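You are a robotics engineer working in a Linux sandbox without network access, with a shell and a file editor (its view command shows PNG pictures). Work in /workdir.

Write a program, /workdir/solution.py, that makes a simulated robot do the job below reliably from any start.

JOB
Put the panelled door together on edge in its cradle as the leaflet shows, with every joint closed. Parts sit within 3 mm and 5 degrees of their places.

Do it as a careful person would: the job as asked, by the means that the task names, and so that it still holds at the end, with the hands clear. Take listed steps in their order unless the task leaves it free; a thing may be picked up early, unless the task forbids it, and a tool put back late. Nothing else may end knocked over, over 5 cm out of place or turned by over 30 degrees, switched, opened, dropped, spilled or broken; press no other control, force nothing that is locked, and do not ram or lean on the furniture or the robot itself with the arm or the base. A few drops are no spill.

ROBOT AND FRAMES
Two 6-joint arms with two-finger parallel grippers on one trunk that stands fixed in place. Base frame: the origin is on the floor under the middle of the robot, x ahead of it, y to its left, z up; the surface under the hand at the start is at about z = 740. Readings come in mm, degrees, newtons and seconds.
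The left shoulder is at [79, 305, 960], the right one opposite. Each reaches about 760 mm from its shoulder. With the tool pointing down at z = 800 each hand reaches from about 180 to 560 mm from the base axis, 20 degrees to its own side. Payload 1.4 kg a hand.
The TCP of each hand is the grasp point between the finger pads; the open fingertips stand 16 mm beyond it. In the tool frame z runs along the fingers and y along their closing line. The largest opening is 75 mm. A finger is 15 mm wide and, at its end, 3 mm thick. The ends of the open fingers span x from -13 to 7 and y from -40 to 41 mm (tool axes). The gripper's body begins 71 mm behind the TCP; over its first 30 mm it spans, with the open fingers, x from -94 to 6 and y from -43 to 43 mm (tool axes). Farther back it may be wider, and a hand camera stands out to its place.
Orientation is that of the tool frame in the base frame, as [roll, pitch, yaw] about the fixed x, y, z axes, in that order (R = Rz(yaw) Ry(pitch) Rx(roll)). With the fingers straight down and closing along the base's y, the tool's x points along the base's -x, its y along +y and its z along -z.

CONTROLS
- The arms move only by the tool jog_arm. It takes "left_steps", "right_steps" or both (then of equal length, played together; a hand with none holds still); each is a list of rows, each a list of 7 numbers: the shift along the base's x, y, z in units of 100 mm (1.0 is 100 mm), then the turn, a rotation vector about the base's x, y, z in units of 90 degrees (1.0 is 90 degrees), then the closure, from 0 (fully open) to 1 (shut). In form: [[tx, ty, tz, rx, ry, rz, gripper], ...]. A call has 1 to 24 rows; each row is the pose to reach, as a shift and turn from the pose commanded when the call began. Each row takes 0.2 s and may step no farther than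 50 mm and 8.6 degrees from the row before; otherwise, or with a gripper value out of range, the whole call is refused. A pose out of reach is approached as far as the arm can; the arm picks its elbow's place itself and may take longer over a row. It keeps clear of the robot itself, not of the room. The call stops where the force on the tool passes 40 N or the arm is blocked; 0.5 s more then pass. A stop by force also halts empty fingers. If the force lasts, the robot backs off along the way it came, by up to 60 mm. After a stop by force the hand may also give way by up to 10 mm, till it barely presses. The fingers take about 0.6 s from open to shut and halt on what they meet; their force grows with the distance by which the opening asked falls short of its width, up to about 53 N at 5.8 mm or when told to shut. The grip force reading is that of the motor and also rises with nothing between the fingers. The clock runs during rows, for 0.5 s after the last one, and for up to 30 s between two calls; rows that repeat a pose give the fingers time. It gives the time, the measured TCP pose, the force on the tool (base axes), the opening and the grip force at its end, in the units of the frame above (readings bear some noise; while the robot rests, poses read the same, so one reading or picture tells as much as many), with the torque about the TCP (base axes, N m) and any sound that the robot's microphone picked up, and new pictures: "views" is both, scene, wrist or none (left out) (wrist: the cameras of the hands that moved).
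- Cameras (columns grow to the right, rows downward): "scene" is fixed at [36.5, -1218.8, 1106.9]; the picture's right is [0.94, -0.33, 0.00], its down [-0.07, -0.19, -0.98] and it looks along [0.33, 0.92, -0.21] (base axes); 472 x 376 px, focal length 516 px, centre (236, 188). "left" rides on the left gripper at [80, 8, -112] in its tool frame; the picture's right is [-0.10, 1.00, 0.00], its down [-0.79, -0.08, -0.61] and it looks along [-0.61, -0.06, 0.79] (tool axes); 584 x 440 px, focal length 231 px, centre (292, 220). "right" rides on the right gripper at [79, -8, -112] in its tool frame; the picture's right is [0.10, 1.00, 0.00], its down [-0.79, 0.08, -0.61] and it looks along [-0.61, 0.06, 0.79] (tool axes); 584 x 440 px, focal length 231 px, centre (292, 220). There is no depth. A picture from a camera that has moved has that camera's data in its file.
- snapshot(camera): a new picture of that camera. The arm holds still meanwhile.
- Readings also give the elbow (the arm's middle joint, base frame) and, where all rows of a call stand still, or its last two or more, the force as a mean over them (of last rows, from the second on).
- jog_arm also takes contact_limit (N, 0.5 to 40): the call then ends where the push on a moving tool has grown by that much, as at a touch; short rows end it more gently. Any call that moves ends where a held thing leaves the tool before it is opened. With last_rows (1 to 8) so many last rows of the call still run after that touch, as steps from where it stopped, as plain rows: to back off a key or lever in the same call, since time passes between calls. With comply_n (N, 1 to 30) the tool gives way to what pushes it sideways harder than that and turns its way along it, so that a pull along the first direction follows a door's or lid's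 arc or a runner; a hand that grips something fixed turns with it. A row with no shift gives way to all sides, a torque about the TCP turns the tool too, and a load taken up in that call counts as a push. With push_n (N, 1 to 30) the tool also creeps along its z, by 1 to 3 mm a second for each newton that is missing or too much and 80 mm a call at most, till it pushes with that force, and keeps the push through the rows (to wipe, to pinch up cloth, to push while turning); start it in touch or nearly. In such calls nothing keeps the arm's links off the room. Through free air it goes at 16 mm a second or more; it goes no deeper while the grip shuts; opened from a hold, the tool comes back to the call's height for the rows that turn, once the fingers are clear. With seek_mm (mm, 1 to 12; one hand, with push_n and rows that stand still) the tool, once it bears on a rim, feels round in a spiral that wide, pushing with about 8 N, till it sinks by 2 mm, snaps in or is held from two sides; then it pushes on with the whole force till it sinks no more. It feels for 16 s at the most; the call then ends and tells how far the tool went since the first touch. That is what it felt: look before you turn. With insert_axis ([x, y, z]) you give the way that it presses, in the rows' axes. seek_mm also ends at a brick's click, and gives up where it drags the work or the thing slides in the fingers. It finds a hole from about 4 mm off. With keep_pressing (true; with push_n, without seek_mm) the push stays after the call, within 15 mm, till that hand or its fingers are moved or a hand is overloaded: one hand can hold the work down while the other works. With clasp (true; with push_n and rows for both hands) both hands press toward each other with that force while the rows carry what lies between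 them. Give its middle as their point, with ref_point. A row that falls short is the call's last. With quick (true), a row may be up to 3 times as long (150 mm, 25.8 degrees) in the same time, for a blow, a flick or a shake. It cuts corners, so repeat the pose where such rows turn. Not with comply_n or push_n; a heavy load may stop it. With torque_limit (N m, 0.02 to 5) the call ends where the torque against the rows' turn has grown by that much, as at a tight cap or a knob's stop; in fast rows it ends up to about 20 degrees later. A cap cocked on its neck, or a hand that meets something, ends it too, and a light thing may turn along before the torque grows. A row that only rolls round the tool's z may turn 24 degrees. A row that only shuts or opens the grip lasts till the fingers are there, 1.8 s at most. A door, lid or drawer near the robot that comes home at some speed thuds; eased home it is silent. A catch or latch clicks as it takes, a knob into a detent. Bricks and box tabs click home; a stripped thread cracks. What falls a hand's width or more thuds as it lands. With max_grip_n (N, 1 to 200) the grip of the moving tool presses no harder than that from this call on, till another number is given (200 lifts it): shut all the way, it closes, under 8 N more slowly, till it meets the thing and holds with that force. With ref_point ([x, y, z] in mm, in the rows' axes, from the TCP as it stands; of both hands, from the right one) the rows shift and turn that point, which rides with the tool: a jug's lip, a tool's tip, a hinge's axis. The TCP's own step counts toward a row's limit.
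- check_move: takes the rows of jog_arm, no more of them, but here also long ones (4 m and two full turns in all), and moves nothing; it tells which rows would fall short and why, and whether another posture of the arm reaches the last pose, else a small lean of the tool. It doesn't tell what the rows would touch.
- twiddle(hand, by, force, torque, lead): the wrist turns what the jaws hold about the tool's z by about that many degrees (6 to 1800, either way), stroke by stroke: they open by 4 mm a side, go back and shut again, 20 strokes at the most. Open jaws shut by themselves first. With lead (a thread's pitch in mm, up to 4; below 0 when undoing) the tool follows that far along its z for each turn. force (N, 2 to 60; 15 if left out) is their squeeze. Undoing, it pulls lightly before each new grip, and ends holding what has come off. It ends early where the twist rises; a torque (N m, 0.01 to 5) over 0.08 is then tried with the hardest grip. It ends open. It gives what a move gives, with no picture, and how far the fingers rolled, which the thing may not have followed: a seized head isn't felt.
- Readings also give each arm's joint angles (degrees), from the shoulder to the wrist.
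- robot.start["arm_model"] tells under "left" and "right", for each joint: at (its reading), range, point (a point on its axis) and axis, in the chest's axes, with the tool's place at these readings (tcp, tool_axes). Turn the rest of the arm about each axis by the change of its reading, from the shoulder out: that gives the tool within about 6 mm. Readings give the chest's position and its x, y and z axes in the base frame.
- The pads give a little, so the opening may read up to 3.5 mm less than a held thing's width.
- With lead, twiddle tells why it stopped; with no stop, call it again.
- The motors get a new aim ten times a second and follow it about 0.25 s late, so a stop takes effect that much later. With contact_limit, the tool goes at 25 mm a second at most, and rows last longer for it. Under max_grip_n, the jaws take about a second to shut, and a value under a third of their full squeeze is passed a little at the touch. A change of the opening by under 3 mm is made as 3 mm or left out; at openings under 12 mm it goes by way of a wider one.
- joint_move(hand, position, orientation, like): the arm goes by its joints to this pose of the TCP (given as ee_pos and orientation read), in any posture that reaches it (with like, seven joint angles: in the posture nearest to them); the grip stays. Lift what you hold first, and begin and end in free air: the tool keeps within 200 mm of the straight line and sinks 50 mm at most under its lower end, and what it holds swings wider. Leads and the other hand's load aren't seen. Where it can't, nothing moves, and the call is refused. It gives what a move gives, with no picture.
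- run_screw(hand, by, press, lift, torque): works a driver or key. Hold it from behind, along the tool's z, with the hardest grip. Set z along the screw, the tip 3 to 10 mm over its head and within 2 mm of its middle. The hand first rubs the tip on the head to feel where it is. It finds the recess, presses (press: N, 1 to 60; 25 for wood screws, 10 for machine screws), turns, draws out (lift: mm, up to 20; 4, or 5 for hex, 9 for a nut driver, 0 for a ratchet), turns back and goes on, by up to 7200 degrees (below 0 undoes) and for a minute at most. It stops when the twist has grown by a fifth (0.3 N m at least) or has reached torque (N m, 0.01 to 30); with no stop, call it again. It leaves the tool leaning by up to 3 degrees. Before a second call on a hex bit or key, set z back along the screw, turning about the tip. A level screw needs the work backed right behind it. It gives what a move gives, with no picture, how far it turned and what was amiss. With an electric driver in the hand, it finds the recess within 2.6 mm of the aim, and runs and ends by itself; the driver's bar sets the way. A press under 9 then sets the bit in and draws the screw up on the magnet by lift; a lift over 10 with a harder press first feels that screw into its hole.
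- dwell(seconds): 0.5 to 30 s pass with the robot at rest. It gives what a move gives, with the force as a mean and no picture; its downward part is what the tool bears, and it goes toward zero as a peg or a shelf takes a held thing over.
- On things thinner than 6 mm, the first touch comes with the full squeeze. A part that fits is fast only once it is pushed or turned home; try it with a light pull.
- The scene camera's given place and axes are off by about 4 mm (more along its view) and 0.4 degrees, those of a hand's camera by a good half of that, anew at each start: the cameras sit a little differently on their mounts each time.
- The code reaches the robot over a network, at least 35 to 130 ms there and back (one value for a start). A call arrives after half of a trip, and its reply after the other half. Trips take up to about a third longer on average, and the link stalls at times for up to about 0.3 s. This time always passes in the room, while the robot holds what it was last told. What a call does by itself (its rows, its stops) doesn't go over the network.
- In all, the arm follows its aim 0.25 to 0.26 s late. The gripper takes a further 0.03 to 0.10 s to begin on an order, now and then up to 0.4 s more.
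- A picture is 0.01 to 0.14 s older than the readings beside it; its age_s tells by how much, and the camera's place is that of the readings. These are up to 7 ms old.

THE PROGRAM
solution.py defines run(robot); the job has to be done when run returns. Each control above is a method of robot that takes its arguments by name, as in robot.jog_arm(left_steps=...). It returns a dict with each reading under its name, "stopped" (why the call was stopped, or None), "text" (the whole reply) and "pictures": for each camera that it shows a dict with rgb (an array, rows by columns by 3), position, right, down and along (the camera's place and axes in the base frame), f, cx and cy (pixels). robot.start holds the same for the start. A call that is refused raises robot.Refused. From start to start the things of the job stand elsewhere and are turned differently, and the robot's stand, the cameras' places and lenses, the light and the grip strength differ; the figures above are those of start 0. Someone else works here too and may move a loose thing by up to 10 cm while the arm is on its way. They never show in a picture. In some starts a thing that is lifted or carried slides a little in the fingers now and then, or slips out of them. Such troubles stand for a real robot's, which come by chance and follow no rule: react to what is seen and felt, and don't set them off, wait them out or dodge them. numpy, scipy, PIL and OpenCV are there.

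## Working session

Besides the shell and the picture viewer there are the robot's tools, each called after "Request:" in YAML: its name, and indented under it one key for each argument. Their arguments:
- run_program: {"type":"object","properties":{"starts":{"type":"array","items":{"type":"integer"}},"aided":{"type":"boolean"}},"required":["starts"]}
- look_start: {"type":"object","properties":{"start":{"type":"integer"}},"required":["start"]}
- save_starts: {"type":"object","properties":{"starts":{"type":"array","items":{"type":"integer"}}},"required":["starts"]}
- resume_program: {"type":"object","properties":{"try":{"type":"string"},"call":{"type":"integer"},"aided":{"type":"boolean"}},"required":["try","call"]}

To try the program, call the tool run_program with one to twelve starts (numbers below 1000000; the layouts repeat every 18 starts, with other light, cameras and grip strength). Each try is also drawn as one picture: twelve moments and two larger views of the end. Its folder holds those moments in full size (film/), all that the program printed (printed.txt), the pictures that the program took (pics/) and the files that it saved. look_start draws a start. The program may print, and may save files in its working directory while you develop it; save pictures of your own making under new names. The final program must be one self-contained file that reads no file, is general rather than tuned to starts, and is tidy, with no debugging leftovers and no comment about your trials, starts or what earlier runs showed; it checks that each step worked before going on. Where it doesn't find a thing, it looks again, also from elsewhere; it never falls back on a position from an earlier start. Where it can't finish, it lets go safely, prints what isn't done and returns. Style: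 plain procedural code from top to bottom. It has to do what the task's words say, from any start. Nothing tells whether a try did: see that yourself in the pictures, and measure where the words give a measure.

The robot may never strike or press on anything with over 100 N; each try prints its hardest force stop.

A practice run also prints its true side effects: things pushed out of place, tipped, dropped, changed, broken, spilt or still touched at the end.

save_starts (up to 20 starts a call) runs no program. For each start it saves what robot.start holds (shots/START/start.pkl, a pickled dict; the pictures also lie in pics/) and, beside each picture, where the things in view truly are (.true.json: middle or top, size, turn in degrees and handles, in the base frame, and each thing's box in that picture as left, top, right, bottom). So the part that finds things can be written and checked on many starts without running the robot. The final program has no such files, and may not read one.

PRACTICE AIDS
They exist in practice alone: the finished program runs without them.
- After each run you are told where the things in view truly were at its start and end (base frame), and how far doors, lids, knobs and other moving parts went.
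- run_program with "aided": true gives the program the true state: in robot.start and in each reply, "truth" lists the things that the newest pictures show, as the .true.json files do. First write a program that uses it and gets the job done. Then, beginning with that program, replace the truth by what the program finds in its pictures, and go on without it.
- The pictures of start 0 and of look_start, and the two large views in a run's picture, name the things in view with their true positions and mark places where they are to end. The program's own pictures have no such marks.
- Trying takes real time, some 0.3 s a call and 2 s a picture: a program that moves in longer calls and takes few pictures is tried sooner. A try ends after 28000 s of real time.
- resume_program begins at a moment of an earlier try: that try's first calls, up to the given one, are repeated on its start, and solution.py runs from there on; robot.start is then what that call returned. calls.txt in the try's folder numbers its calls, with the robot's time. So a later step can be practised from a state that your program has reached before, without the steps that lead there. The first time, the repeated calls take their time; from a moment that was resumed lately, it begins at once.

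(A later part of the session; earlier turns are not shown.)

```bash
cd /workdir && sed -n 330,800p src/g_work.py
```

```text
def draw_out(S, name, eyes):
    """Lifts a part straight out of its seat."""
    for pull in (0, 3, 6):
        up = DEPTH[KINDS[name]] + 8 - ends(S, name)[:, 2].min()
        if up > 5:
            slide(S, name, shifted(where(S, name), up * EZ), pull * EZ, int(up / 8) + 2)
            watch(S, eyes[:pull])


def put_in(S, name, plan):
    T, rows = thing_state(S, name)
    define(S, name, T @ plan.flip, 0, rows, plan.hand)
    S.failures.append((name, plan.hand, grip_of(S, name)))
    eyes = bring(S, name, plan)
    mate = cradle_stile if name == "bottom stile" else enter
    for _ in range(3):
        if mate(S, name, eyes) and lower(S, name, plan, eyes):
            break
        draw_out(S, name, eyes)
    else:
        raise Trouble(f"the {name} doesn't go in")
    S.failures.pop()
    let_go(S, name)
    S.done.append(name)
    sway(S, 0)


def face_colours(S, view, name):
    """The colours that a view shows of the nearer face of a part in the door."""
    C, (depth, half, _) = camera_state(S, view)[0], MODELS[KINDS[name]]["high"][0]
    T = inv(C) @ seat(S, name)
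    face = np.meshgrid(depth * np.sign(inv(T)[0, 3]), np.linspace(-0.7, 0.7, 7) * half, np.arange(-63, 64, 7))
    X = apply(T, np.stack(face, -1).reshape(-1, 3))
    colours, seen = sample(view, view["rgb"], X)
    return colours[seen & (cast(scene_from(S, view, C), X / X[:, 2:])[0] > X[:, 2] - 6)] + 1


def fills_bay(S, view, name):
    """Whether a panel's bay shows dark walnut beside the muntin's light wood."""
    walnut, ash = face_colours(S, view, name), face_colours(S, view, "muntin")
    if min(len(walnut), len(ash)) < 20:
        return False
    red, green, _ = (walnut / np.median(ash, 0)).T
    return np.mean((green < 0.75) & (red > 1.08 * green)) > 0.8


def check_door(S):
    """Looks at the door, and takes the parts that aren't in their seats off the list of what is done."""
    doubts = set(S.done)
    for _ in range(4):
        sway(S, 0.1)
        newest = S.done[-1]
        loosen(S, newest, 1.5 * np.eye(6)[2])
        view = go_look(S, HANDS, np.vstack([corners(S, name) for name in S.done]), 190, 340, np.array([(-0.8, 0, 0.6), (0.8, 0, 0.6)]))
        for name in [name for name in S.done if name not in PANELS and (name == newest or name in view["lost"])]:
            refit(S, view, name, pose(None, np.arange(0, 25, 6)[:, None] * EZ), (1, 1, 2, 1.5, 1.5, 0.5))
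        doubts = {name for name in doubts if not (fills_bay(S, view, name) if name in PANELS else
                                                  name in view["seen"] and ends(S, name)[:, 2].max() < 2)}
        if not doubts:
            return
    for name in doubts:
        S.done.remove(name)
        if name in view["lost"] or name in PANELS:
            lose(S, name)


# ---------------------------------------------------------------- the job

def back_off(S):
    """After some trouble: eases both arms, frees them from the work and takes the empty hands aside."""
    for hand, arm in sorted(S.arms.items(), key=lambda item: item[1].holds is not None):
        with suppress(Trouble):
            send(S, hand, [arm.q + arm.sag] * 2)
        with suppress(Trouble):
            if arm.holds is None:
                set_fingers(S, hand, min(max(arm.width + 14, 45), 75))
            elif np.linalg.norm(offset(S, arm.holds, foot_of(arm.holds))[:2]) < 30:
                draw_out(S, arm.holds, [hand])
        with suppress(Trouble):
            move(S, hand, np.array(way_out(S, hand, arm.q)))
        with suppress(Trouble):
            look(S, hand)
            if arm.holds is None:
                park(S, hand)


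def lay_down(S, hand):
    """Lays what a hand holds on a free spot of the table."""
    name, rng = S.arms[hand].holds, np.random.default_rng(0)
    balls, boxes = carried_balls(S, hand), obstacles(S, hand)
    R = Rot.from_euler("ZYZ", rng.uniform((-180, 90, -180), (180, 180, 180), (3000, 3)), degrees=True).as_matrix()
    T = pose(R, rng.uniform((250, -550, 0), (650, 550, 0), (len(R), 3)))
    T[:, 2, 3] = TABLE + 3 - (apply(T, balls[:, :3])[..., 2] - balls[:, 3]).min(1)
    T = T[np.argsort((T @ inv(grip_of(S, name)))[:, 2, 3])]
    for low in T[leeway(solve(S, hand, T)) > 8]:
        Q = solve(S, hand, shifted(low, np.array([[0], [30], [60]]) * EZ))
        if leeway(Q).min() > 5 and np.all(clearance(S, hand, Q, balls, boxes) > (1, 25, 35)):
            travel(S, hand, Q[-1])
            glide(S, hand, low)
            let_go(S, name)
            return


def run(robot):
    S = new_state(robot)
    setbacks = 0
    while setbacks < 8 and len(S.done) < len(SEATS):
        count = len(S.done)
        try:
            if not S.sorted:
                survey(S)
                sort_sticks(S)
            name = next(name for name in (*(arm.holds for arm in S.arms.values()), *SEATS) if name and name not in S.done)
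            plan = fetch(S, name)
            while plan.then:
                hand_over(S, name, plan)
                plan = plan.then
            put_in(S, name, plan)
            check_door(S)
            park_both(S)
        except (Trouble, robot.Refused) as trouble:
            print(f"Trying again: {trouble}.")
            back_off(S)
        setbacks += max(count + 1 - len(S.done), 0)
    for hand, arm in S.arms.items():
        with suppress(Trouble):
            if arm.holds:
                lay_down(S, hand)
            park(S, hand)
    left = [name for name in SEATS if name not in S.done]
    print("Not in place: " + ", ".join(left) + "." if left else "The door is together.")
```

```bash
cd /workdir && cat src/b_see.py src/c_world.py
```

```text
# ---------------------------------------------------------------- edges of box models in a picture

GAMMA = 2.2


def blocks(boxes, stuff="robot"):
    """A body made of boxes (x0, x1, y0, y1, z0, z1)."""
    boxes = np.array(boxes, float).reshape(-1, 3, 2)
    return {"low": boxes.min(-1), "high": boxes.max(-1), "stuff": stuff}


def solid(boxes, stuff, rims=(), blunt=np.inf, edged=True):
    """A body with points along its boxes' edges and along further rims, none farther than blunt from z = 0."""
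    model = blocks(boxes, stuff)
    lines = [(np.array(a, float), np.array(b, float), False) for a, b in rims]
    for low, high in zip(model["low"], model["high"]) if edged else ():
        for k in range(3):
            for a, b in ((low, low), (low, high), (high, low), (high, high)):
                corner = np.where(np.arange(3) == (k + 1) % 3, a, b)
                lines.append((np.where(np.arange(3) == k, low, corner), np.where(np.arange(3) == k, high, corner), True))
    found = []
    for start, end, boxed in lines:
        length = np.linalg.norm(end - start)
        t = (end - start) / length
        s = np.arange(0.5, length, 1.0)
        P = start + s[:, None] * t
        keep = np.abs(P[:, 2]) < blunt
        if boxed:
            u, v = np.roll(t, 1) * 0.02, np.roll(t, 2) * 0.02
            Q = P[:, None, None] + np.array([u + v, u - v, v - u, -u - v])[:, None]
            keep &= np.all((Q > model["low"]) & (Q < model["high"]), -1).any(-1).sum(-1) % 2 == 1
        found.append((P[keep], np.tile(t, (keep.sum(), 1)), np.minimum(s, length - s)[keep]))
    model["points"], model["tangents"], model["room"] = (np.concatenate(a) for a in zip(*found))
    return model


def gripper_mask(hand, opening, shape):
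    """Where a hand's camera sees its own gripper."""
    s = np.clip(opening / 75.0, 0, 1)
    outlines = [([(291, 187), (292, 210), (290, 335), (245, 335), (221, 299), (228, 279), (279, 213)],
                 [(230, 192), (236, 210), (235, 335), (187, 350), (123, 305), (135, 287), (215, 215)]),
                ([(292, 187), (304, 212), (350, 270), (366, 316), (345, 360), (303, 300), (291, 200)],
                 [(357, 182), (377, 206), (452, 259), (488, 307), (440, 364), (367, 300), (353, 195)]),
                ([(188, 305), (360, 298), (360, 340), (180, 340)], [(300, 300), (480, 290), (440, 340), (300, 340)]),
                ([(187, 335), (428, 326), (438, 386), (383, 441), (224, 441), (186, 398), (173, 378)],) * 2]
    mask = np.zeros(shape[:2], np.uint8)
    for shut, wide in outlines:
        cv2.fillPoly(mask, [np.round((1 - s) * np.array(shut) + s * np.array(wide)).astype(np.int32)], 1)
    mask = cv2.dilate(mask, cv2.getStructuringElement(cv2.MORPH_ELLIPSE, (19, 19)))
    return (mask if hand == "left" else mask[:, ::-1]) > 0


def camera_pose(picture):
    u, _, vt = np.linalg.svd(np.array([picture["right"], picture["down"], picture["along"]]).T)
    return pose(u @ vt, picture["position"])


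def project(view, X):
    return view["f"] * X[..., :2] / np.maximum(X[..., 2:], 1.0) + view["centre"]


def cast(scene, rays):
    """Depth, index of the thing and face normal where rays from the camera first meet the scene."""
    depth, thing, normal = np.full(len(rays), np.inf), np.full(len(rays), -1), np.zeros((len(rays), 3))
    for k, (model, T) in enumerate(scene):
        origin = -T[:3, :3].T @ T[:3, 3]
        d = 1.0 / (rays @ T[:3, :3] + 1e-12)[:, None]
        a, b = (model["low"] - origin) * d, (model["high"] - origin) * d
        near = np.minimum(a, b)
        enter = near.max(-1)
        enter[(enter > np.maximum(a, b).min(-1)) | (enter < 0)] = np.inf
        box = enter.argmin(1)
        first = enter[np.arange(len(rays)), box]
        hit = np.flatnonzero(first < depth)
        depth[hit], thing[hit] = first[hit], k
        normal[hit] = T[:3, :3].T[near[hit, box[hit]].argmax(-1)]
    return depth, thing, normal


def visible_edges(view, scene, wanted, spacing=5.0):
    """Points on the edges that should show. The scene lists (model, pose in the camera's frame)."""
    height, width = view["mask"].shape
    found = []
    for k in wanted:
        model, T = scene[k]
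        X, t = apply(T, model["points"]), model["tangents"] @ T[:3, :3].T
        uv = project(view, X)
        step = project(view, X + t) - uv
        speed = np.linalg.norm(step, axis=1) + 1e-9
        i = np.flatnonzero((X[:, 2] > 15) & np.all((uv > 4) & (uv < (width - 5, height - 5)), 1)
                           & (model["room"] * speed > 1.5))
        i = i[~view["mask"][uv[i, 1].astype(int), uv[i, 0].astype(int)]]
        i = i[np.diff(np.floor(np.cumsum(speed[i]) / spacing), prepend=-1) > 0]
        found.append((np.full(len(i), k), i, X[i], uv[i], step[i] / speed[i, None]))
    thing, index, X, uv, along = (np.concatenate(a) for a in zip(*found))
    across = np.c_[-along[:, 1], along[:, 0]]
    pixels = np.vstack([uv, uv - 1.2 * across, uv + 1.2 * across])
    depth, hit, normal = cast(scene, np.c_[(pixels - view["centre"]) / view["f"], np.ones(len(pixels))])
    depth, hit, normal = depth.reshape(3, -1), hit.reshape(3, -1), normal.reshape(3, -1, 3)
    stuff = np.array([m["stuff"] for m, _ in scene] + [""])[hit]
    alike = (stuff[1] == stuff[2]) & (np.abs((normal[1] * normal[2]).sum(1)) > 0.9)
    rim = np.abs(depth[1] - X[:, 2]) + np.abs(depth[2] - X[:, 2]) < 0.1 * X[:, 2]
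    keep = (depth[0] > X[:, 2] - 0.7) & ((hit[1] == thing) | (hit[2] == thing)) & (~alike | rim)
    keep &= (stuff[1] != "robot") & (stuff[2] != "robot")
    outward = (stuff[2] == "table").astype(float) - (stuff[1] == "table")
    edges = {"thing": thing, "index": index, "X": X, "uv": uv, "across": across, "outward": outward}
    return {key: value[keep] for key, value in edges.items()}


def edge_profiles(view, edges, reach):
    """How much of an edge the picture shows at each half pixel across the expected edges."""
    s = np.arange(-reach - 0.5, reach + 0.51, 0.5)
    across = edges["across"]
    along = np.c_[across[:, 1], -across[:, 0]]
    grid = (edges["uv"][:, None] + s[:, None] * across[:, None]).astype(np.float32)
    strips = [cv2.remap(view["light"], grid + np.float32(a * along[:, None]), None, cv2.INTER_CUBIC,
                        borderMode=cv2.BORDER_REPLICATE) for a in (-1.6, 0.0, 1.6)]
    light = sum(strips) / 3
    colour = 255 * np.maximum(light, 0) ** (1 / GAMMA)
    gradient = np.linalg.norm(light[:, 2:] - light[:, :-2], axis=-1)
    contrast = np.linalg.norm(colour[:, 4:] - colour[:, :-4], axis=-1) / (1.2 + colour[:, 2:-2].mean(-1) / 55)
    redness = (colour[..., 0] - colour[..., 1]) / (colour.sum(-1) + 40)
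    redness = np.pad(redness, ((0, 0), (3, 3)), "edge")
    drop = (redness[:, :-8] - redness[:, 8:]) * edges["outward"][:, None]
    trust = np.where(edges["outward"][:, None] != 0, np.clip(0.6 + 14 * drop, 0.05, 1.2), 0.8)
    hidden = cv2.remap(view["mask"].astype(np.uint8), grid[:, 1:-1].copy(), None, cv2.INTER_NEAREST,
                       borderMode=cv2.BORDER_CONSTANT, borderValue=1) > 0
    left, middle, right = gradient[:, :-2], gradient[:, 1:-1], gradient[:, 2:]
    peak = (middle > left) & (middle >= right) & (contrast > 3) & ~hidden[:, 1:-1]
    peak &= middle > 0.3 * cv2.dilate(gradient, np.ones((1, 9), np.uint8))[:, 1:-1]
    place = s[2:-2] + 0.25 * (left - right) / np.minimum(left - 2 * middle + right, -1e-9) * peak
    strength = peak * trust[:, 1:-1] * contrast ** 2 / (contrast ** 2 + 100)
    return place, strength


def nearest_edges(place, strength, blur):
    """For each expected offset, the offset of the likeliest edge and how well it fits."""
    rows = np.arange(len(place))[:, None]
    top = np.argsort(-strength, 1)[:, :8]
    at, weight = place[rows, top], strength[rows, top]
    s = (np.arange(place.shape[1]) - (place.shape[1] - 1) / 2) * 0.5
    fit = weight[:, None] / (1 + ((at[:, None] - s[:, None]) / blur) ** 2) ** 2
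    best = fit.argmax(-1)
    return at[rows, best], fit.max(-1)


def edge_jacobian(view, edges):
    """Pixels across each edge per mm of shift and per degree of turn about the camera, in its axes."""
    X, n = edges["X"], edges["across"]
    g = np.c_[n, -(n * X[:, :2]).sum(1) / X[:, 2]] * (view["f"] / X[:, 2:])
    return np.c_[g, np.radians(np.cross(X, g))]


def align(view, edges, J, known, tries, reach):
    """The best change of unit-variance parameters, now at known, for edges that move by J per unit of them."""
    place, strength = edge_profiles(view, edges, reach)
    rows = np.arange(len(J))
    spread = np.percentile(np.linalg.norm(J, axis=1), 80)
    E = np.random.default_rng(0).normal(size=(tries, J.shape[1])) * min(1.1, reach / 2.5 / spread)
    E[0] = 0
    for blur in [b for b in (6.0, 3.0) if b < reach / 2] + [1.6, 0.9]:
        at, fit = nearest_edges(place, strength, blur)
        for _ in range(4):
            cell = np.round(2 * E @ J.T + (place.shape[1] - 1) / 2).astype(int)
            inside = (cell >= 0) & (cell < place.shape[1])
            cell = np.clip(cell, 0, place.shape[1] - 1)
            target, quality = at[rows, cell], fit[rows, cell] * inside
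            weight = quality / (0.7 * blur) ** 2
            score = quality.sum(1) - 0.5 * ((E + known) ** 2).sum(1)
            H = (J.T * weight[:, None]) @ J + np.eye(J.shape[1])
            E = np.linalg.solve(H, ((weight * target) @ J - known)[..., None])[..., 0]
        order = np.argsort(-score)
        result = E[order[0]], H[order[0]], quality[order[0]]
        E = E[order[:max(1, len(E) // 2)]]
    return result


def sample(view, image, X):
    """An image's values at points of the camera's frame, and whether the camera sees there."""
    uv = project(view, X).astype(np.float32).reshape(-1, X.shape[-2], 2)
    values = cv2.remap(image, uv, None, cv2.INTER_LINEAR)
    hidden = cv2.remap(view["mask"].astype(np.uint8), uv, None, cv2.INTER_NEAREST, borderValue=1)
    return values.reshape(X.shape[:-1] + image.shape[2:]), (hidden.reshape(X.shape[:-1]) == 0) & (X[..., 2] > 10)


# ---------------------------------------------------------------- the things, and what is known of them and the arms

TABLE = 740.0
STAND = (-150, 155, -460, 460, 600, 865)
BOTH = (1, -1)
STILE_RIMS = np.array([((x * half, s * y0, 18), (x * half, s * y1, 18)) for x in BOTH for s in BOTH
                       for half, y0, y1 in ((4.2, 0, 8.5), (3.3, 8.5, 112), (4.2, 112, 132))]
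                      + [((-4.2, s * 132, 18), (4.2, s * 132, 18)) for s in BOTH])
PANEL_RIMS = [rim for x in BOTH for s in BOTH for rim in (((x * 3, s * 50, -73.7), (x * 3, s * 50, 73.7)),
                                                          ((x * 1.7, -50, s * 75), (x * 1.7, 50, s * 75)))]
MODELS = {
    "cradle": solid([(-40, 40, -170, 170, 0, 12)] + [(-26, 26, s * 140.5, s * 156, 12, 34) for s in BOTH]
                    + [(x * 10.5, x * 26, s * 96, s * 140.5, 12, 34) for x in BOTH for s in BOTH], "beech"),
    "bottom stile": solid([(-10, 10, -140, 140, -18, 18)], "ash", STILE_RIMS),
    "top stile": solid([(-10, 10, -140, 140, -18, 18)], "ash", -STILE_RIMS),
    "rail": solid([(-10, 10, -18, 18, -69, 69)] + [(-4, 4, -10, 10, s * 69, s * 87) for s in BOTH], "ash",
                  [((x * 3.3, -18, -69), (x * 3.3, -18, 69)) for x in BOTH], 85),
    "muntin": solid([(-10, 10, -16, 16, -69, 69)] + [(-4, 4, -8.5, 8.5, s * 69, s * 87) for s in BOTH], "ash",
                    [((x * 3.3, s * 16, -69), (x * 3.3, s * 16, 69)) for x in BOTH for s in BOTH], 85),
    "panel": solid([(-3, 3, -50, 50, -73.7, 73.7), (-1.7, 1.7, -50, 50, -75, 75), (-5.5, 5.5, -35, 35, -58, 58)], "walnut",
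                   PANEL_RIMS, edged=False),
    "holder": solid([(-48, 48, -65, 65, 0, 25)], "beech"),
    "leaflet": solid([(0, 1, -210, 210, 0, 305)], "paper"),
}
KINDS = {name: name.removeprefix("first ").removeprefix("second ") for name in (
    "cradle", "bottom stile", "top stile", "first rail", "second rail", "muntin", "holder", "first panel",
    "second panel", "leaflet")}
STILES = ("bottom stile", "top stile")
RAILS = ("first rail", "second rail")
STICKS = RAILS + ("muntin",)
PANELS = ("first panel", "second panel")
SLOTS = {panel: pose(None, (x, 0, 83)) for panel, x in zip(PANELS, (-26, 26))}
GRIP_WIDTH = {"bottom stile": 20, "top stile": 20, "rail": 36, "muntin": 32, "panel": 11}

# Each arm's errors: joint offsets, backlash, scatter from move to move, bending per N m, its foot, its camera.
OFFSET, PLAY, WOBBLE, BENDING, FOOT, MOUNT = (slice(6 * k, 6 * k + 6) for k in range(6))
ARM_MEAN = np.r_[np.zeros(6), -0.15, -0.04, 0, 0, -0.1, -0.1, np.zeros(6), 0, 0.02, 0, 0.3, 0.2, 0, np.zeros(12)]
ARM_SIGMA = np.r_[[1.8] * 6, [0.08] * 6, 0.06, 0.07, 0.07, 0.1, 0.1, 0.1, 0, 0.05, 0.05, 0.25, 0.25, 0,
                  3, 3, 3, 1.0, 1.0, 0, 2, 2, 3, 0.25, 0.25, 0.25]
ARM_AT = {"left": np.arange(36), "right": np.arange(36, 72)}
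THING_AT = {name: np.arange(6) + 72 + 6 * k for k, name in enumerate(KINDS)}
STATES = 72 + 6 * len(KINDS)
STIFFNESS = np.radians([80.0, 80.0, 80.0, 10.0, 10.0, 10.0])
FRICTION = np.array([0.35, 1.0, 0.95, 0.8, 0.7, 0.75])


def new_state(robot):
    S = SimpleNamespace(robot=robot, things={}, arms={}, missing=set(KINDS), in_holder=set(PANELS), done=[], looks=0,
                        sorted=False, tumbled=set(), failures=[], holder_turn=0.0, left_end=400.0, x=np.zeros(STATES), P=np.zeros((STATES, STATES)))
    for hand in HANDS:
        at = ARM_AT[hand]
        S.x[at], S.P[at, at] = ARM_MEAN, ARM_SIGMA ** 2
        q, picture = ik(hand, read_pose(robot.start, hand)), robot.start["pictures"][hand]
        lens = {"f": picture["f"], "centre": np.array([picture["cx"], picture["cy"]]) - 0.5, "shape": np.shape(picture["rgb"])}
        S.arms[hand] = SimpleNamespace(q=q, aim=q, side=np.zeros(6), lash=np.zeros(6), sag=np.zeros(6),
                                       friction=FRICTION.copy(), closure=0.0, width=robot.start[hand + "_width"], holds=None,
                                       mount=inv(fk(hand, q)) @ camera_pose(picture), lens=lens)
    return S


def fork(S):
    """A copy of the state to try something on."""
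    return SimpleNamespace(**{**vars(S), "things": dict(S.things), "x": S.x.copy(), "P": S.P.copy()})


def note_posture(S, hand, q):
    arm, at = S.arms[hand], ARM_AT[hand][WOBBLE]
    if np.abs(q - arm.q).max() > 0.25:
        S.x[at] = S.P[at] = S.P[:, at] = 0
        S.P[at, at] = ARM_SIGMA[WOBBLE] ** 2
    arm.lash = np.where(np.abs(q - arm.q) > 2, arm.side, np.clip(arm.lash + (q - arm.q) / 0.16, -1, 1))
    arm.q = q


def take_readings(S, reply):
    for hand, arm in S.arms.items():
        note_posture(S, hand, ik(hand, read_pose(reply, hand)))
        arm.width = reply[hand + "_width"]


def foot_pose(S, hand):
    foot = pose(None, (60.0, 300.0 * SIDE[hand], 900.0))
    return foot @ twist(S.x[ARM_AT[hand]][FOOT]) @ inv(foot), foot


def bent(S, hand, q):
    """True joint angles for these readings."""
    errors = S.x[ARM_AT[hand]]
    return q + errors[OFFSET] + errors[BENDING] * gravity(hand, q)


def solve(S, hand, T):
    """The joint readings at which the tool truly has these poses."""
    true = ik(hand, inv(foot_pose(S, hand)[0]) @ T)
    return 2 * true - bent(S, hand, true)


def strain(S, hand):
    """Torque (N m) with which each joint presses on the work."""
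    arm = S.arms[hand]
    beyond = arm.aim - arm.q - arm.sag
    return STIFFNESS * (beyond - np.clip(beyond, -1.3 * FRICTION, 1.3 * FRICTION))


def hand_state(S, hand):
    """The tool's true pose, and how it moves with each error."""
    arm, at = S.arms[hand], ARM_AT[hand]
    errors = S.x[at]
    load = gravity(hand, arm.q) - strain(S, hand)
    q = arm.q + errors[OFFSET] + errors[PLAY] * arm.lash + errors[WOBBLE] + errors[BENDING] * load
    base, foot = foot_pose(S, hand)
    J = adjoint(base) @ jacobian(hand, q, np.zeros(3))
    rows = np.zeros((6, STATES))
    rows[:, at[:30]] = np.hstack([J, J * arm.lash, J, J * load, adjoint(foot)])
    return base @ fk(hand, q), rows


def thing_state(S, name):
    thing = S.things[name]
    T, rows = hand_state(S, thing.hand) if thing.hand else (pose(), np.zeros((6, STATES)))
    T = T @ thing.T @ twist(S.x[THING_AT[name]])
    rows[:, THING_AT[name]] = adjoint(T)
    return T, rows


def camera_state(S, view):
    T, rows = hand_state(S, view["hand"])
    at = ARM_AT[view["hand"]][MOUNT]
    T = T @ S.arms[view["hand"]].mount @ twist(S.x[at])
    rows[:, at] = adjoint(T)
    return T, rows


def hand_pose(S, hand):
    return hand_state(S, hand)[0]


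def where(S, name):
    return thing_state(S, name)[0]


def grip_of(S, name):
    """The pose of the tool that holds a part, in the part's frame."""
    return inv(where(S, name)) @ hand_pose(S, S.things[name].hand)


def loosen(S, name, sigma, frame=None):
    """Allows for an unknown shift and turn of a thing, in the given frame or in base axes about its middle."""
    T = where(S, name)
    A = adjoint(inv(T) @ (pose(None, T[:3, 3]) if frame is None else frame)) * sigma
    S.P[np.ix_(THING_AT[name], THING_AT[name])] += A @ A.T


def define(S, name, T, sigma, rows=0.0, hand=None, frame=None):
    """Gives a thing a pose whose error follows the rows, and is otherwise as large as sigma."""
    carrier, carried = hand_state(S, hand) if hand else (pose(), np.zeros((6, STATES)))
    F = np.eye(STATES)
    F[THING_AT[name]] = adjoint(inv(T)) @ (rows - carried)
    S.P, S.x[THING_AT[name]] = F @ S.P @ F.T, 0
    S.things[name] = SimpleNamespace(T=inv(carrier) @ T, hand=hand)
    loosen(S, name, sigma, frame)


def gripper_body(width):
    steps = ((-13, 6, 9, 16), (-19, 9, 1, 9), (-27, 12, -8, 1), (-38, 15, -18, -8), (-52, 18, -29, -18),
             (-72, 22, -42, -29), (-94, 28, -71, -42))
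    boxes = [(x, 7, s * width / 2, s * (width / 2 + y), z0, z1) for x, y, z0, z1 in steps for s in BOTH]
    return blocks(boxes + [(-94, 8, -48, 48, -101, -61), (-79, -9, -36, 36, -200, -101), (-9, 105, -24, 24, -141, -106)])


def arm_bodies(S, hand, q=None):
    """An arm as boxes: gripper, wrist, forearm and upper arm."""
    points, axes, T = chain(hand, bent(S, hand, S.arms[hand].q if q is None else q))
    base = foot_pose(S, hand)[0]
    bodies = [(gripper_body(S.arms[hand].width), base @ T)]
    for k in (3, 2, 1):
        along = points[k + 1] - points[k]
        length = np.linalg.norm(along)
        R = np.array([along / length, axes[1], np.cross(along / length, axes[1])]).T
        bodies.append((blocks([(-35, length + 35, -45, 45, -40, 103 if k == 3 else 40)]), base @ pose(R, points[k])))
    return bodies


def scene_from(S, view, C):
    """The known things, then the other arm and the room, in the frame of the camera at C."""
    bodies = [(MODELS[KINDS[name]], where(S, name)) for name in S.things] + arm_bodies(S, OTHER[view["hand"]])
    room = [(blocks([STAND]), pose()), (blocks([(100, 860, -650, 900, 700, TABLE - 3)], "table"), pose())]
    return [(model, inv(C) @ T) for model, T in bodies + room]


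def fit(S, view, names, limit=40):
    """Fits the named things to a picture. Gives the new x and P, and each thing's count and quality of edges."""
    start, order = S.x, list(S.things)
    values, vectors = np.linalg.eigh(S.P)
    root, e = vectors * np.sqrt(np.maximum(values, 0)), np.zeros(STATES)
    result = start, S.P, {}
    for step in range(5):
        C, camera_rows = camera_state(S, view)
        edges = visible_edges(view, scene_from(S, view, C), [order.index(name) for name in names], 5.0 if step else 7.0)
        if len(edges["uv"]) < 10:
            break
        pixels, A = edge_jacobian(view, edges) @ adjoint(inv(C)), np.zeros((len(edges["uv"]), STATES))
        for name in names:
            own = edges["thing"] == order.index(name)
            A[own] = pixels[own] @ ((thing_state(S, name)[1] - camera_rows) @ root)
        values, vectors = np.linalg.eigh(A.T @ A)
        V = vectors[:, -max(1, (values > 0.02).sum()):]
        reach = int(np.clip(3 * np.percentile(np.linalg.norm(A, axis=1), 80), 4, (limit, 8, 4, 4, 4)[step]))
        change, H, quality = align(view, edges, A @ V, e @ V, 1 if reach == 4 else reach ** 2 // 6, reach)
        e = V @ (e @ V + change)
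        S.x = start + root @ e
        gain = root @ V
        seen = {name: quality[edges["thing"] == order.index(name)] for name in names}
        result = (S.x, S.P - gain @ (np.eye(len(H)) - np.linalg.inv(H)) @ gain.T,
                  {name: (len(q), q.mean()) for name, q in seen.items() if len(q)})
        if step and np.abs(A @ V @ change).max() < 0.7:
            break
    S.x = start
    return result
```

```bash
cd /workdir && cat src/e_find.py
```

```text
# ---------------------------------------------------------------- finding things, and following them

CELL = 3.0
GRID = np.stack(np.meshgrid(np.arange(120, 840, CELL), np.arange(-600, 760, CELL), [TABLE]), -1)[:, :, 0]
POOR_FIT = {"cradle": 0.4, "bottom stile": 0.36, "top stile": 0.36, "rail": 0.28, "muntin": 0.28, "panel": 0.22,
            "holder": 0.3, "leaflet": 0.15}
SHAPES = {  # stuff, height, width, length, yaws, least score, least quality, the things that have this footprint
    "cradle": ("wood", 12, 80, 340, range(-24, 25, 4), 0.45, 0.56, ("cradle",)),
    "stile": ("wood", 35, 20, 280, range(0, 180, 3), 0.55, 0.58, STILES),
    "holder": ("wood", 24, 96, 130, range(-90, 90, 6), 0.6, 0.42, ("holder",)),
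    "stick": ("wood", 19, 34, 172, range(0, 180, 5), 0.55, 0.33, STICKS),
    "leaflet": ("paper", 40, 40, 420, range(-28, 29, 4), 0.45, 0.4, ("leaflet",)),
}
SURVEY = ((245, 430, 12, 5), (310, 330, 0, 30), (340, 130, -10, 42), (260, 150, -10, 6))


def blank_view(S, hand):
    arm = S.arms[hand]
    return {**arm.lens, "hand": hand, "mask": gripper_mask(hand, arm.width, arm.lens["shape"])}


def take_view(S, hand):
    """A new picture, with the arm's posture at that moment."""
    picture = S.robot.snapshot(camera=hand)["pictures"][hand]
    note_posture(S, hand, ik(hand, camera_pose(picture) @ inv(S.arms[hand].mount)))
    rgb = np.asarray(picture["rgb"], np.float32)
    return {**blank_view(S, hand), "rgb": rgb, "light": (rgb / 255) ** GAMMA}


def stuff_maps(S, view):
    """How much each pixel looks like wood and like paper, judged against the green table top."""
    rgb = cv2.GaussianBlur(view["rgb"], (0, 0), 0.6)
    redness = (rgb[..., 0] - rgb[..., 1]) / (rgb.sum(-1) + 30)
    X = apply(inv(camera_state(S, view)[0]), GRID[40:-40:3, 35:-40:3])
    values, seen = sample(view, np.dstack([redness, rgb]), X)
    values = values[seen] if seen.sum() > 30 else np.dstack([redness, rgb]).reshape(-1, 4)
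    red, _, _, blue = np.median(values[values[:, 0] <= np.percentile(values[:, 0], 55)], 0)
    wood = np.clip((redness - red) / max(-red, 0.03) / 0.35 - 1.6, 0, 1)
    paper = np.clip(rgb[..., 2] / blue / 0.25 - 5, 0, 1) * np.clip((rgb[..., 2] / (rgb[..., 0] + 1) - 0.66) / 0.08, 0, 1)
    paper = cv2.morphologyEx(paper * wood, cv2.MORPH_CLOSE, np.ones((9, 9), np.uint8))
    return {"wood": wood.astype(np.float32), "paper": paper.astype(np.float32)}


def footprints(S, view, stuff, height):
    """For each cell of the table, whether that stuff shows over it both low and high; a half where it is hidden."""
    if stuff not in view:
        view.update(stuff_maps(S, view))
    C = camera_state(S, view)[0]
    X = apply(inv(C), GRID + np.multiply.outer((1, height), EZ)[:, None, None])
    values, seen = sample(view, view[stuff], X)
    seen &= (GRID[..., 0] - STAND[1]) * (C[2, 3] - STAND[5]) > (STAND[1] - C[0, 3]) * (STAND[5] - TABLE)
    cells = np.where(seen & (np.abs(X[..., :2]).max(-1) < 1.5 * X[..., 2]), values, np.float32(0.5)).min(0)
    for name in [name for name, thing in S.things.items() if not thing.hand and name not in S.missing | {"leaflet"}]:
        model = MODELS[KINDS[name]]
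        corners = np.stack(np.meshgrid(*zip(model["low"][0] - 3, model["high"][0] + 3)), -1).reshape(-1, 3)
        outline = (apply(where(S, name), corners) - GRID[0, 0])[:, :2] / CELL
        cv2.fillConvexPoly(cells, cv2.convexHull(np.round(outline).astype(np.int32)), 0)
    return cells


def rectangles(cells, width, length, yaws, shaded):
    """Poses on the table, best first, where a rectangle (width along x) is filled and its margins are free.

    With shaded, one long side may be filled too, since the thing hides the table there."""
    w, h = round(width / CELL), round(length / CELL)
    middle, found = np.array(cells.shape[1::-1]) / 2, []
    for yaw in yaws:
        R = rot(yaw * EZ)[:2, :2]
        size = (np.abs(R.T) @ middle * 2).astype(int) + (w, h)
        sums = cv2.integral(cv2.warpAffine(cells, np.c_[R, middle - R @ size / 2], tuple(size.tolist()), borderValue=0.5,
                                           flags=cv2.INTER_LINEAR | cv2.WARP_INVERSE_MAP), sdepth=cv2.CV_32F)

        def mean(x0, x1, y0, y1):
            a, b, c, d = (sums[y + 5:y - h - 6, x + 5:x - w - 6] for y in (y0, y1) for x in (x0, x1))
            return (a + d - b - c) / ((x1 - x0) * (y1 - y0))

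        sides, ends = (mean(-5, -1, 0, h), mean(w + 1, w + 5, 0, h)), (mean(0, w, -5, -1), mean(0, w, h + 1, h + 5))
        score = mean(0, w, 0, h) - (np.minimum(*sides) * 0.7 if shaded else sum(sides) * 0.45) - 0.35 * sum(ends)
        peaks = np.argwhere((score > 0.42) & (score == cv2.dilate(score, np.ones((9, 9), np.uint8))))[:20]
        found += [(score[i, j], yaw, GRID[0, 0, :2] + CELL * (middle + R @ ((j + 4.5 + w / 2, i + 4.5 + h / 2) - size / 2)))
                  for i, j in peaks]
    kept = []
    for score, yaw, place in sorted(found, key=lambda f: -f[0]):
        if all(np.any(np.abs(apply(inv(T), (*place, TABLE))[:2]) > (width / 2 + 10, length / 2)) for _, T in kept):
            kept.append((score, pose(rot(yaw * EZ), (*place, TABLE))))
    return kept[:4]


def groove_shade(S, view, name, face):
    """How much darker the middle line of a part's narrow face is than its flanks; NaN if the view doesn't tell."""
    model, C = MODELS[KINDS[name]], camera_state(S, view)[0]
    half, T = model["high"][0], inv(C) @ where(S, name)
    along = np.cross(EX, face)
    X = apply(T, face * half + np.linspace(-0.9, 0.9, 30)[:, None] * along * half + np.array([0, -6.6, 6.6])[:, None, None] * EX)
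    values, seen = sample(view, view["light"], X)
    uv = project(view, X)
    step = uv[0, -1] - uv[0, 0]
    apart = np.abs((uv[1] - uv[2]) @ (step[1], -step[0])) / np.linalg.norm(step)
    clear = cast(scene_from(S, view, C), X[0] / X[0, :, 2:])[0] > X[0, :, 2] - 1
    use = seen.all(0) & clear & (apart > 3.2)
    if use.sum() < 8:
        return np.nan
    shade = np.log(values[:, use].sum(-1) + 0.01)
    return np.median(np.minimum(shade[1], shade[2]) - shade[0])


def guess(S, view, places):
    """Fits things that a view shows near these poses. Gives the quality of the fit, and the state with them in it."""
    trial = fork(S)
    trial.things = {name: thing for name, thing in S.things.items() if name not in S.missing}
    (first, T), *others = places.items()
    C, rows = camera_state(S, view)
    centre, ray = pose(None, T[:3, 3]), T[:3, 3] - C[:3, 3]
    rows = adjoint(inv(centre)) @ rows
    rows[:3] -= np.outer(ray / ray[2], rows[2])
    rows[3:5] = 0
    define(trial, first, T, (5, 5, 0.15, 0.1, 0.1, 3), adjoint(centre) @ rows)
    for name, T in others:
        define(trial, name, T, (0.7, 0.7, 0.2, 0.4, 0.4, 0.4), thing_state(trial, first)[1])
    trial.x, trial.P, seen = fit(trial, view, list(places), 20)
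    count = sum(n for n, _ in seen.values())
    return sum(n * quality for n, quality in seen.values()) / (count + 6), trial


def layouts(S, shape, name, T):
    """Poses of the things that make a footprint at T, turned as little as may be from how they were."""
    rest = {"stile": pose(None, 18 * EZ), "leaflet": pose(rot(30 * EY), -20 * EX),
            "stick": pose(rot(90 * EX) @ rot(90 * EZ), 10 * EZ)}.get(shape, pose())
    if name in S.things and (T @ rest)[:3, 1] @ where(S, name)[:3, 1] < 0:
        T = T @ pose(rot(180 * EZ))
    standing = {panel: T @ slot for panel, slot in SLOTS.items() if panel in S.in_holder}
    return {name: T @ rest, **(standing if shape == "holder" else {})}


def discover(S, view):
    """Searches a picture for the things that are missing."""
    for shape, (stuff, height, width, length, yaws, least_score, least_quality, names) in SHAPES.items():
        if not S.missing & set(names):
            continue
        for score, T in rectangles(footprints(S, view, stuff, height), width, length, yaws, shape in ("holder", "leaflet")):
            wanted = {KINDS[name]: name for name in names[::-1] if name in S.missing and score > least_score}
            found = [(*guess(S, view, layouts(S, shape, name, T)), name) for name in wanted.values()]
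            if shape == "stile":
                found = [(quality, trial, name) for quality, trial, name in found
                         if (groove_shade(trial, view, name, EZ) - 0.25) * (1 if name == "bottom stile" else -1) > 0]
            quality, trial, _ = max(found, key=lambda f: f[0], default=(0, None, None))
            if quality > least_quality:
                S.things, S.x, S.P = {**S.things, **trial.things}, trial.x, trial.P
                S.missing = S.missing - set(trial.things)
                S.left_end = max(S.left_end, *(corners(S, name)[:, 1].max() + 80 for name in S.things if name != "leaflet"), 0)


def refit(S, view, name, moves, sigma):
    """Tries a thing at other places, moved in its own axes, and keeps one that fits the picture clearly better."""
    least = max(view["seen"].get(name, (0, 0))[1], POOR_FIT[KINDS[name]] + 0.06) + 0.06
    found = []
    for M in moves:
        trial = fork(S)
        trial.things[name] = SimpleNamespace(T=S.things[name].T @ M, hand=S.things[name].hand)
        loosen(trial, name, sigma, where(trial, name))
        trial.x, trial.P, seen = fit(trial, view, [name], 20)
        count, quality = seen.get(name, (0, 0))
        found.append((count * (quality - least), (count, quality), trial))
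    gain, seen, trial = max(found, key=lambda f: f[0])
    if gain > 2:
        S.things, S.x, S.P, view["seen"][name] = trial.things, trial.x, trial.P, seen
        view["lost"].pop(name, None)


def check_grip(S, view, name):
    """Finds a held part anew if it has slid in the fingers."""
    G = grip_of(S, name)
    closing, along = np.abs(G[:3, 1]).round(), EY if name in STILES else EZ
    shifts = [s * along for s in (-24, -12, 0, 12, 24)] + [s * np.cross(closing, along) for s in (-10, 10)]
    turns = [turned(pose(), angle * closing, G[:3, 3]) for angle in (-25, -16, -8, 8, 16, 25)]
    refit(S, view, name, [*pose(None, np.array(shifts)), *turns], np.r_[4 - 3.8 * closing, 0.3 + 3 * closing])


def stand_panels(S):
    """Takes the panels to stand in their slots, where they may lean a little."""
    for panel in sorted(S.in_holder - S.missing):
        T, rows = thing_state(S, "holder")
        define(S, panel, T @ SLOTS[panel], (0.3, 0.5, 0.2, 0.1, 0.9, 0.2), rows, frame=T @ shifted(SLOTS[panel], -70 * EZ))


def look(S, hand):
    """Takes a picture, fits the known things to it and searches it for the missing ones.

    The view tells how well each thing was seen, and which were not where they should be."""
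    view = take_view(S, hand)
    for name, thing in S.things.items():
        if thing.hand:
            loosen(S, name, (0.4, 0.05, 0.4, 0.15, 0.5, 0.15), hand_pose(S, thing.hand))
        elif name != "cradle" and name not in S.done:
            loosen(S, name, (0.15, 0.15, 0.03, 0.02, 0.02, 0.05))
    stand_panels(S)
    view["seen"], view["lost"] = {}, {}
    for _ in range(3):
        names = [name for name in S.things if name not in {*S.missing, *view["lost"], "leaflet"}]
        x, P, seen = fit(S, view, names) if names else (S.x, S.P, {})
        lost = {name: count for name, (count, quality) in seen.items() if count > 14 and quality < POOR_FIT[KINDS[name]]}
        view["lost"].update(lost)
        if not lost:
            S.x, S.P, view["seen"] = x, P, seen
            break
    for name in {arm.holds for arm in S.arms.values()} - {None}:
        if name in view["lost"] or view["seen"].get(name, (0, 1))[1] < POOR_FIT[KINDS[name]] + 0.25:
            check_grip(S, view, name)
    for name in STILES + STICKS + ("holder",):
        if view["lost"].get(name, 0) > 30 and name not in S.done and not S.things[name].hand:
            S.missing = S.missing | {name} | (S.in_holder if name == "holder" else set())
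    discover(S, view)
    stand_panels(S)
    return view


def park(S, hand):
    q = solve(S, hand, tool((235, SIDE[hand] * 490, 1020), SIDE[hand] * 48, 15))
    if np.abs(q - S.arms[hand].q).max() > 5:
        travel(S, hand, q)


def park_both(S):
    try:
        park(S, "left")
    except NoWay:
        pass
    for hand in ("right", "left"):
        park(S, hand)


def survey(S):
    """Looks over the table with both hands till all things are found."""
    park_both(S)
    for shift in (0, 70, -30):
        for hand in HANDS:
            for x, y, yaw, tilt in SURVEY:
                T = tool((x + shift / 2, SIDE[hand] * (y + shift), 1015), SIDE[hand] * (yaw + shift / 4), tilt + abs(shift) / 8)
                travel(S, hand, solve(S, hand, T))
                look(S, hand)
            park(S, hand)
        if not S.missing:
            break
    S.missing -= {"leaflet"}
    if S.missing:
        raise Trouble("I can't find the " + " and the ".join(sorted(S.missing)))


def viewpoints(S, hand, points, near, far, faces=None, avoid=()):
    """Postures from which the hand's camera sees these points, best first, with their costs."""
    arm, rng, n = S.arms[hand], np.random.default_rng(S.looks), 12000
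    S.looks += 1
    R = Rot.from_euler("ZYZ", rng.uniform((-130, 75, -100), (130, 180, 100), (n, 3)), degrees=True).as_matrix()
    ray = np.c_[rng.uniform((-0.7, -0.75), (0.7, -0.2), (n, 2)), np.ones(n)]
    distance, centre = rng.uniform(near, far, n), points.mean(0)
    T = pose(R, centre - (R @ apply(arm.mount, ray * (distance / np.linalg.norm(ray, axis=1))[:, None])[..., None])[..., 0])
    Q = solve(S, hand, T)
    good = (leeway(Q) > 7) & (T[:, 2, 3] > TABLE + 50)
    if not good.any():
        return []
    Q, C, distance = Q[good], T[good] @ arm.mount, distance[good]
    view = blank_view(S, hand)
    X = apply(inv(C), points)
    seen = sample(view, np.zeros(view["mask"].shape, np.float32), X)[1] & (np.abs(X[..., :2]).max(-1) < X[..., 2])
    toward = (C[:, :3, 3] - centre) / distance[:, None]
    cost = distance / 70 + np.linalg.norm((Q - arm.q) * JOINT_WEIGHT, axis=1) / 70
    if faces is not None:
        cost += 8 * (1 - (toward @ faces.T).max(1))
    boxes, balls, found = obstacles(S, hand, extra=avoid), carried_balls(S, hand), []
    order = np.argsort(cost + 8 * (1 - seen.mean(1)))
    order = order[clearance(S, hand, Q[order], balls[balls[:, 3] > 20], boxes) > 24][:300]
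    rooms = ((k, clearance(S, hand, Q[k], balls, boxes)[0]) for k in order)
    for k, room in islice(((k, room) for k, room in rooms if room > 24), 50):
        clear = cast(scene_from(S, view, C[k]), X[k] / X[k, :, 2:])[0] > X[k, :, 2] - 4
        found.append((cost[k] + 8 * (1 - np.mean(seen[k] & clear)) + max(45 - room, 0) / 25, hand, Q[k]))
    return sorted(found, key=lambda f: f[0])


def go_look(S, hands, points, near, far, faces=None, avoid=()):
    """Looks at the points with the hand that sees them best."""
    options = sorted((option for hand in hands for option in viewpoints(S, hand, points, near, far, faces, avoid)),
                     key=lambda option: option[0])
    for _, hand, q in options[:4]:
        try:
            travel(S, hand, q)
        except NoWay:
            continue
        return look(S, hand)
    raise NoWay("there is no place to look from")


def corners(S, name):
    model = MODELS[KINDS[name]]
    return apply(where(S, name), np.stack(np.meshgrid(*zip(model["low"][0], model["high"][0])), -1).reshape(-1, 3))


def find_missing(S):
    """Looks for things that have been moved, first around their last places."""
    for near in (200, 280, 340):
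        for name in sorted(S.missing - set(PANELS)):
            if name in S.missing:
                around = np.array([(x, y, 0) for x in (-70, 70) for y in (-70, 70)])
                points = (corners(S, name)[:, None] + around).reshape(-1, 3)
                go_look(S, HANDS, np.maximum(points, (0, -np.inf, TABLE)), near, near + 120, EZ[None])
    if S.missing:
        survey(S)


def inspect(S, name):
    """Looks at a lying stick from the side to find its groove. Tells how much more it looks like a muntin than a rail."""
    for _ in range(5):
        find_missing(S)
        side = where(S, name)[:3, 1]
        view = go_look(S, HANDS, corners(S, name), 150, 260, 0.7 * np.array([EZ + side, EZ - side]))
        if name in view["lost"]:
            continue
        T, rows = thing_state(S, name)
        if (camera_state(S, view)[0][:3, 3] - T[:3, 3]) @ T[:3, 1] > 0:
            T = T @ FLIPS[1]
        bare = SimpleNamespace(**{**vars(S), "missing": set(STICKS)})
        (as_muntin, _), (as_rail, trial) = (guess(bare, view, {kind: T}) for kind in ("muntin", RAILS[0]))
        shade = groove_shade(trial, view, RAILS[0], -EY)
        if max(as_muntin, as_rail) > 0.4 and np.isfinite(shade):
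            define(S, name, T @ FLIPS[int(shade < 0.2)], (1, 1, 0, 0, 0, 0.3), rows)
            return as_muntin - as_rail + min(shade, 0.2)
    raise Trouble(f"I can't make out the {name}")


def swap(S, a, b):
    """Exchanges the names of two things."""
    order = np.arange(STATES)
    order[THING_AT[a]], order[THING_AT[b]] = THING_AT[b], THING_AT[a]
    S.x, S.P, S.things[a], S.things[b] = S.x[order], S.P[np.ix_(order, order)], S.things[b], S.things[a]


def sort_sticks(S):
    """Tells the muntin from the rails."""
    likeliest = max(STICKS, key=lambda name: inspect(S, name))
    find_missing(S)
    swap(S, likeliest, "muntin")
    S.sorted = True
```

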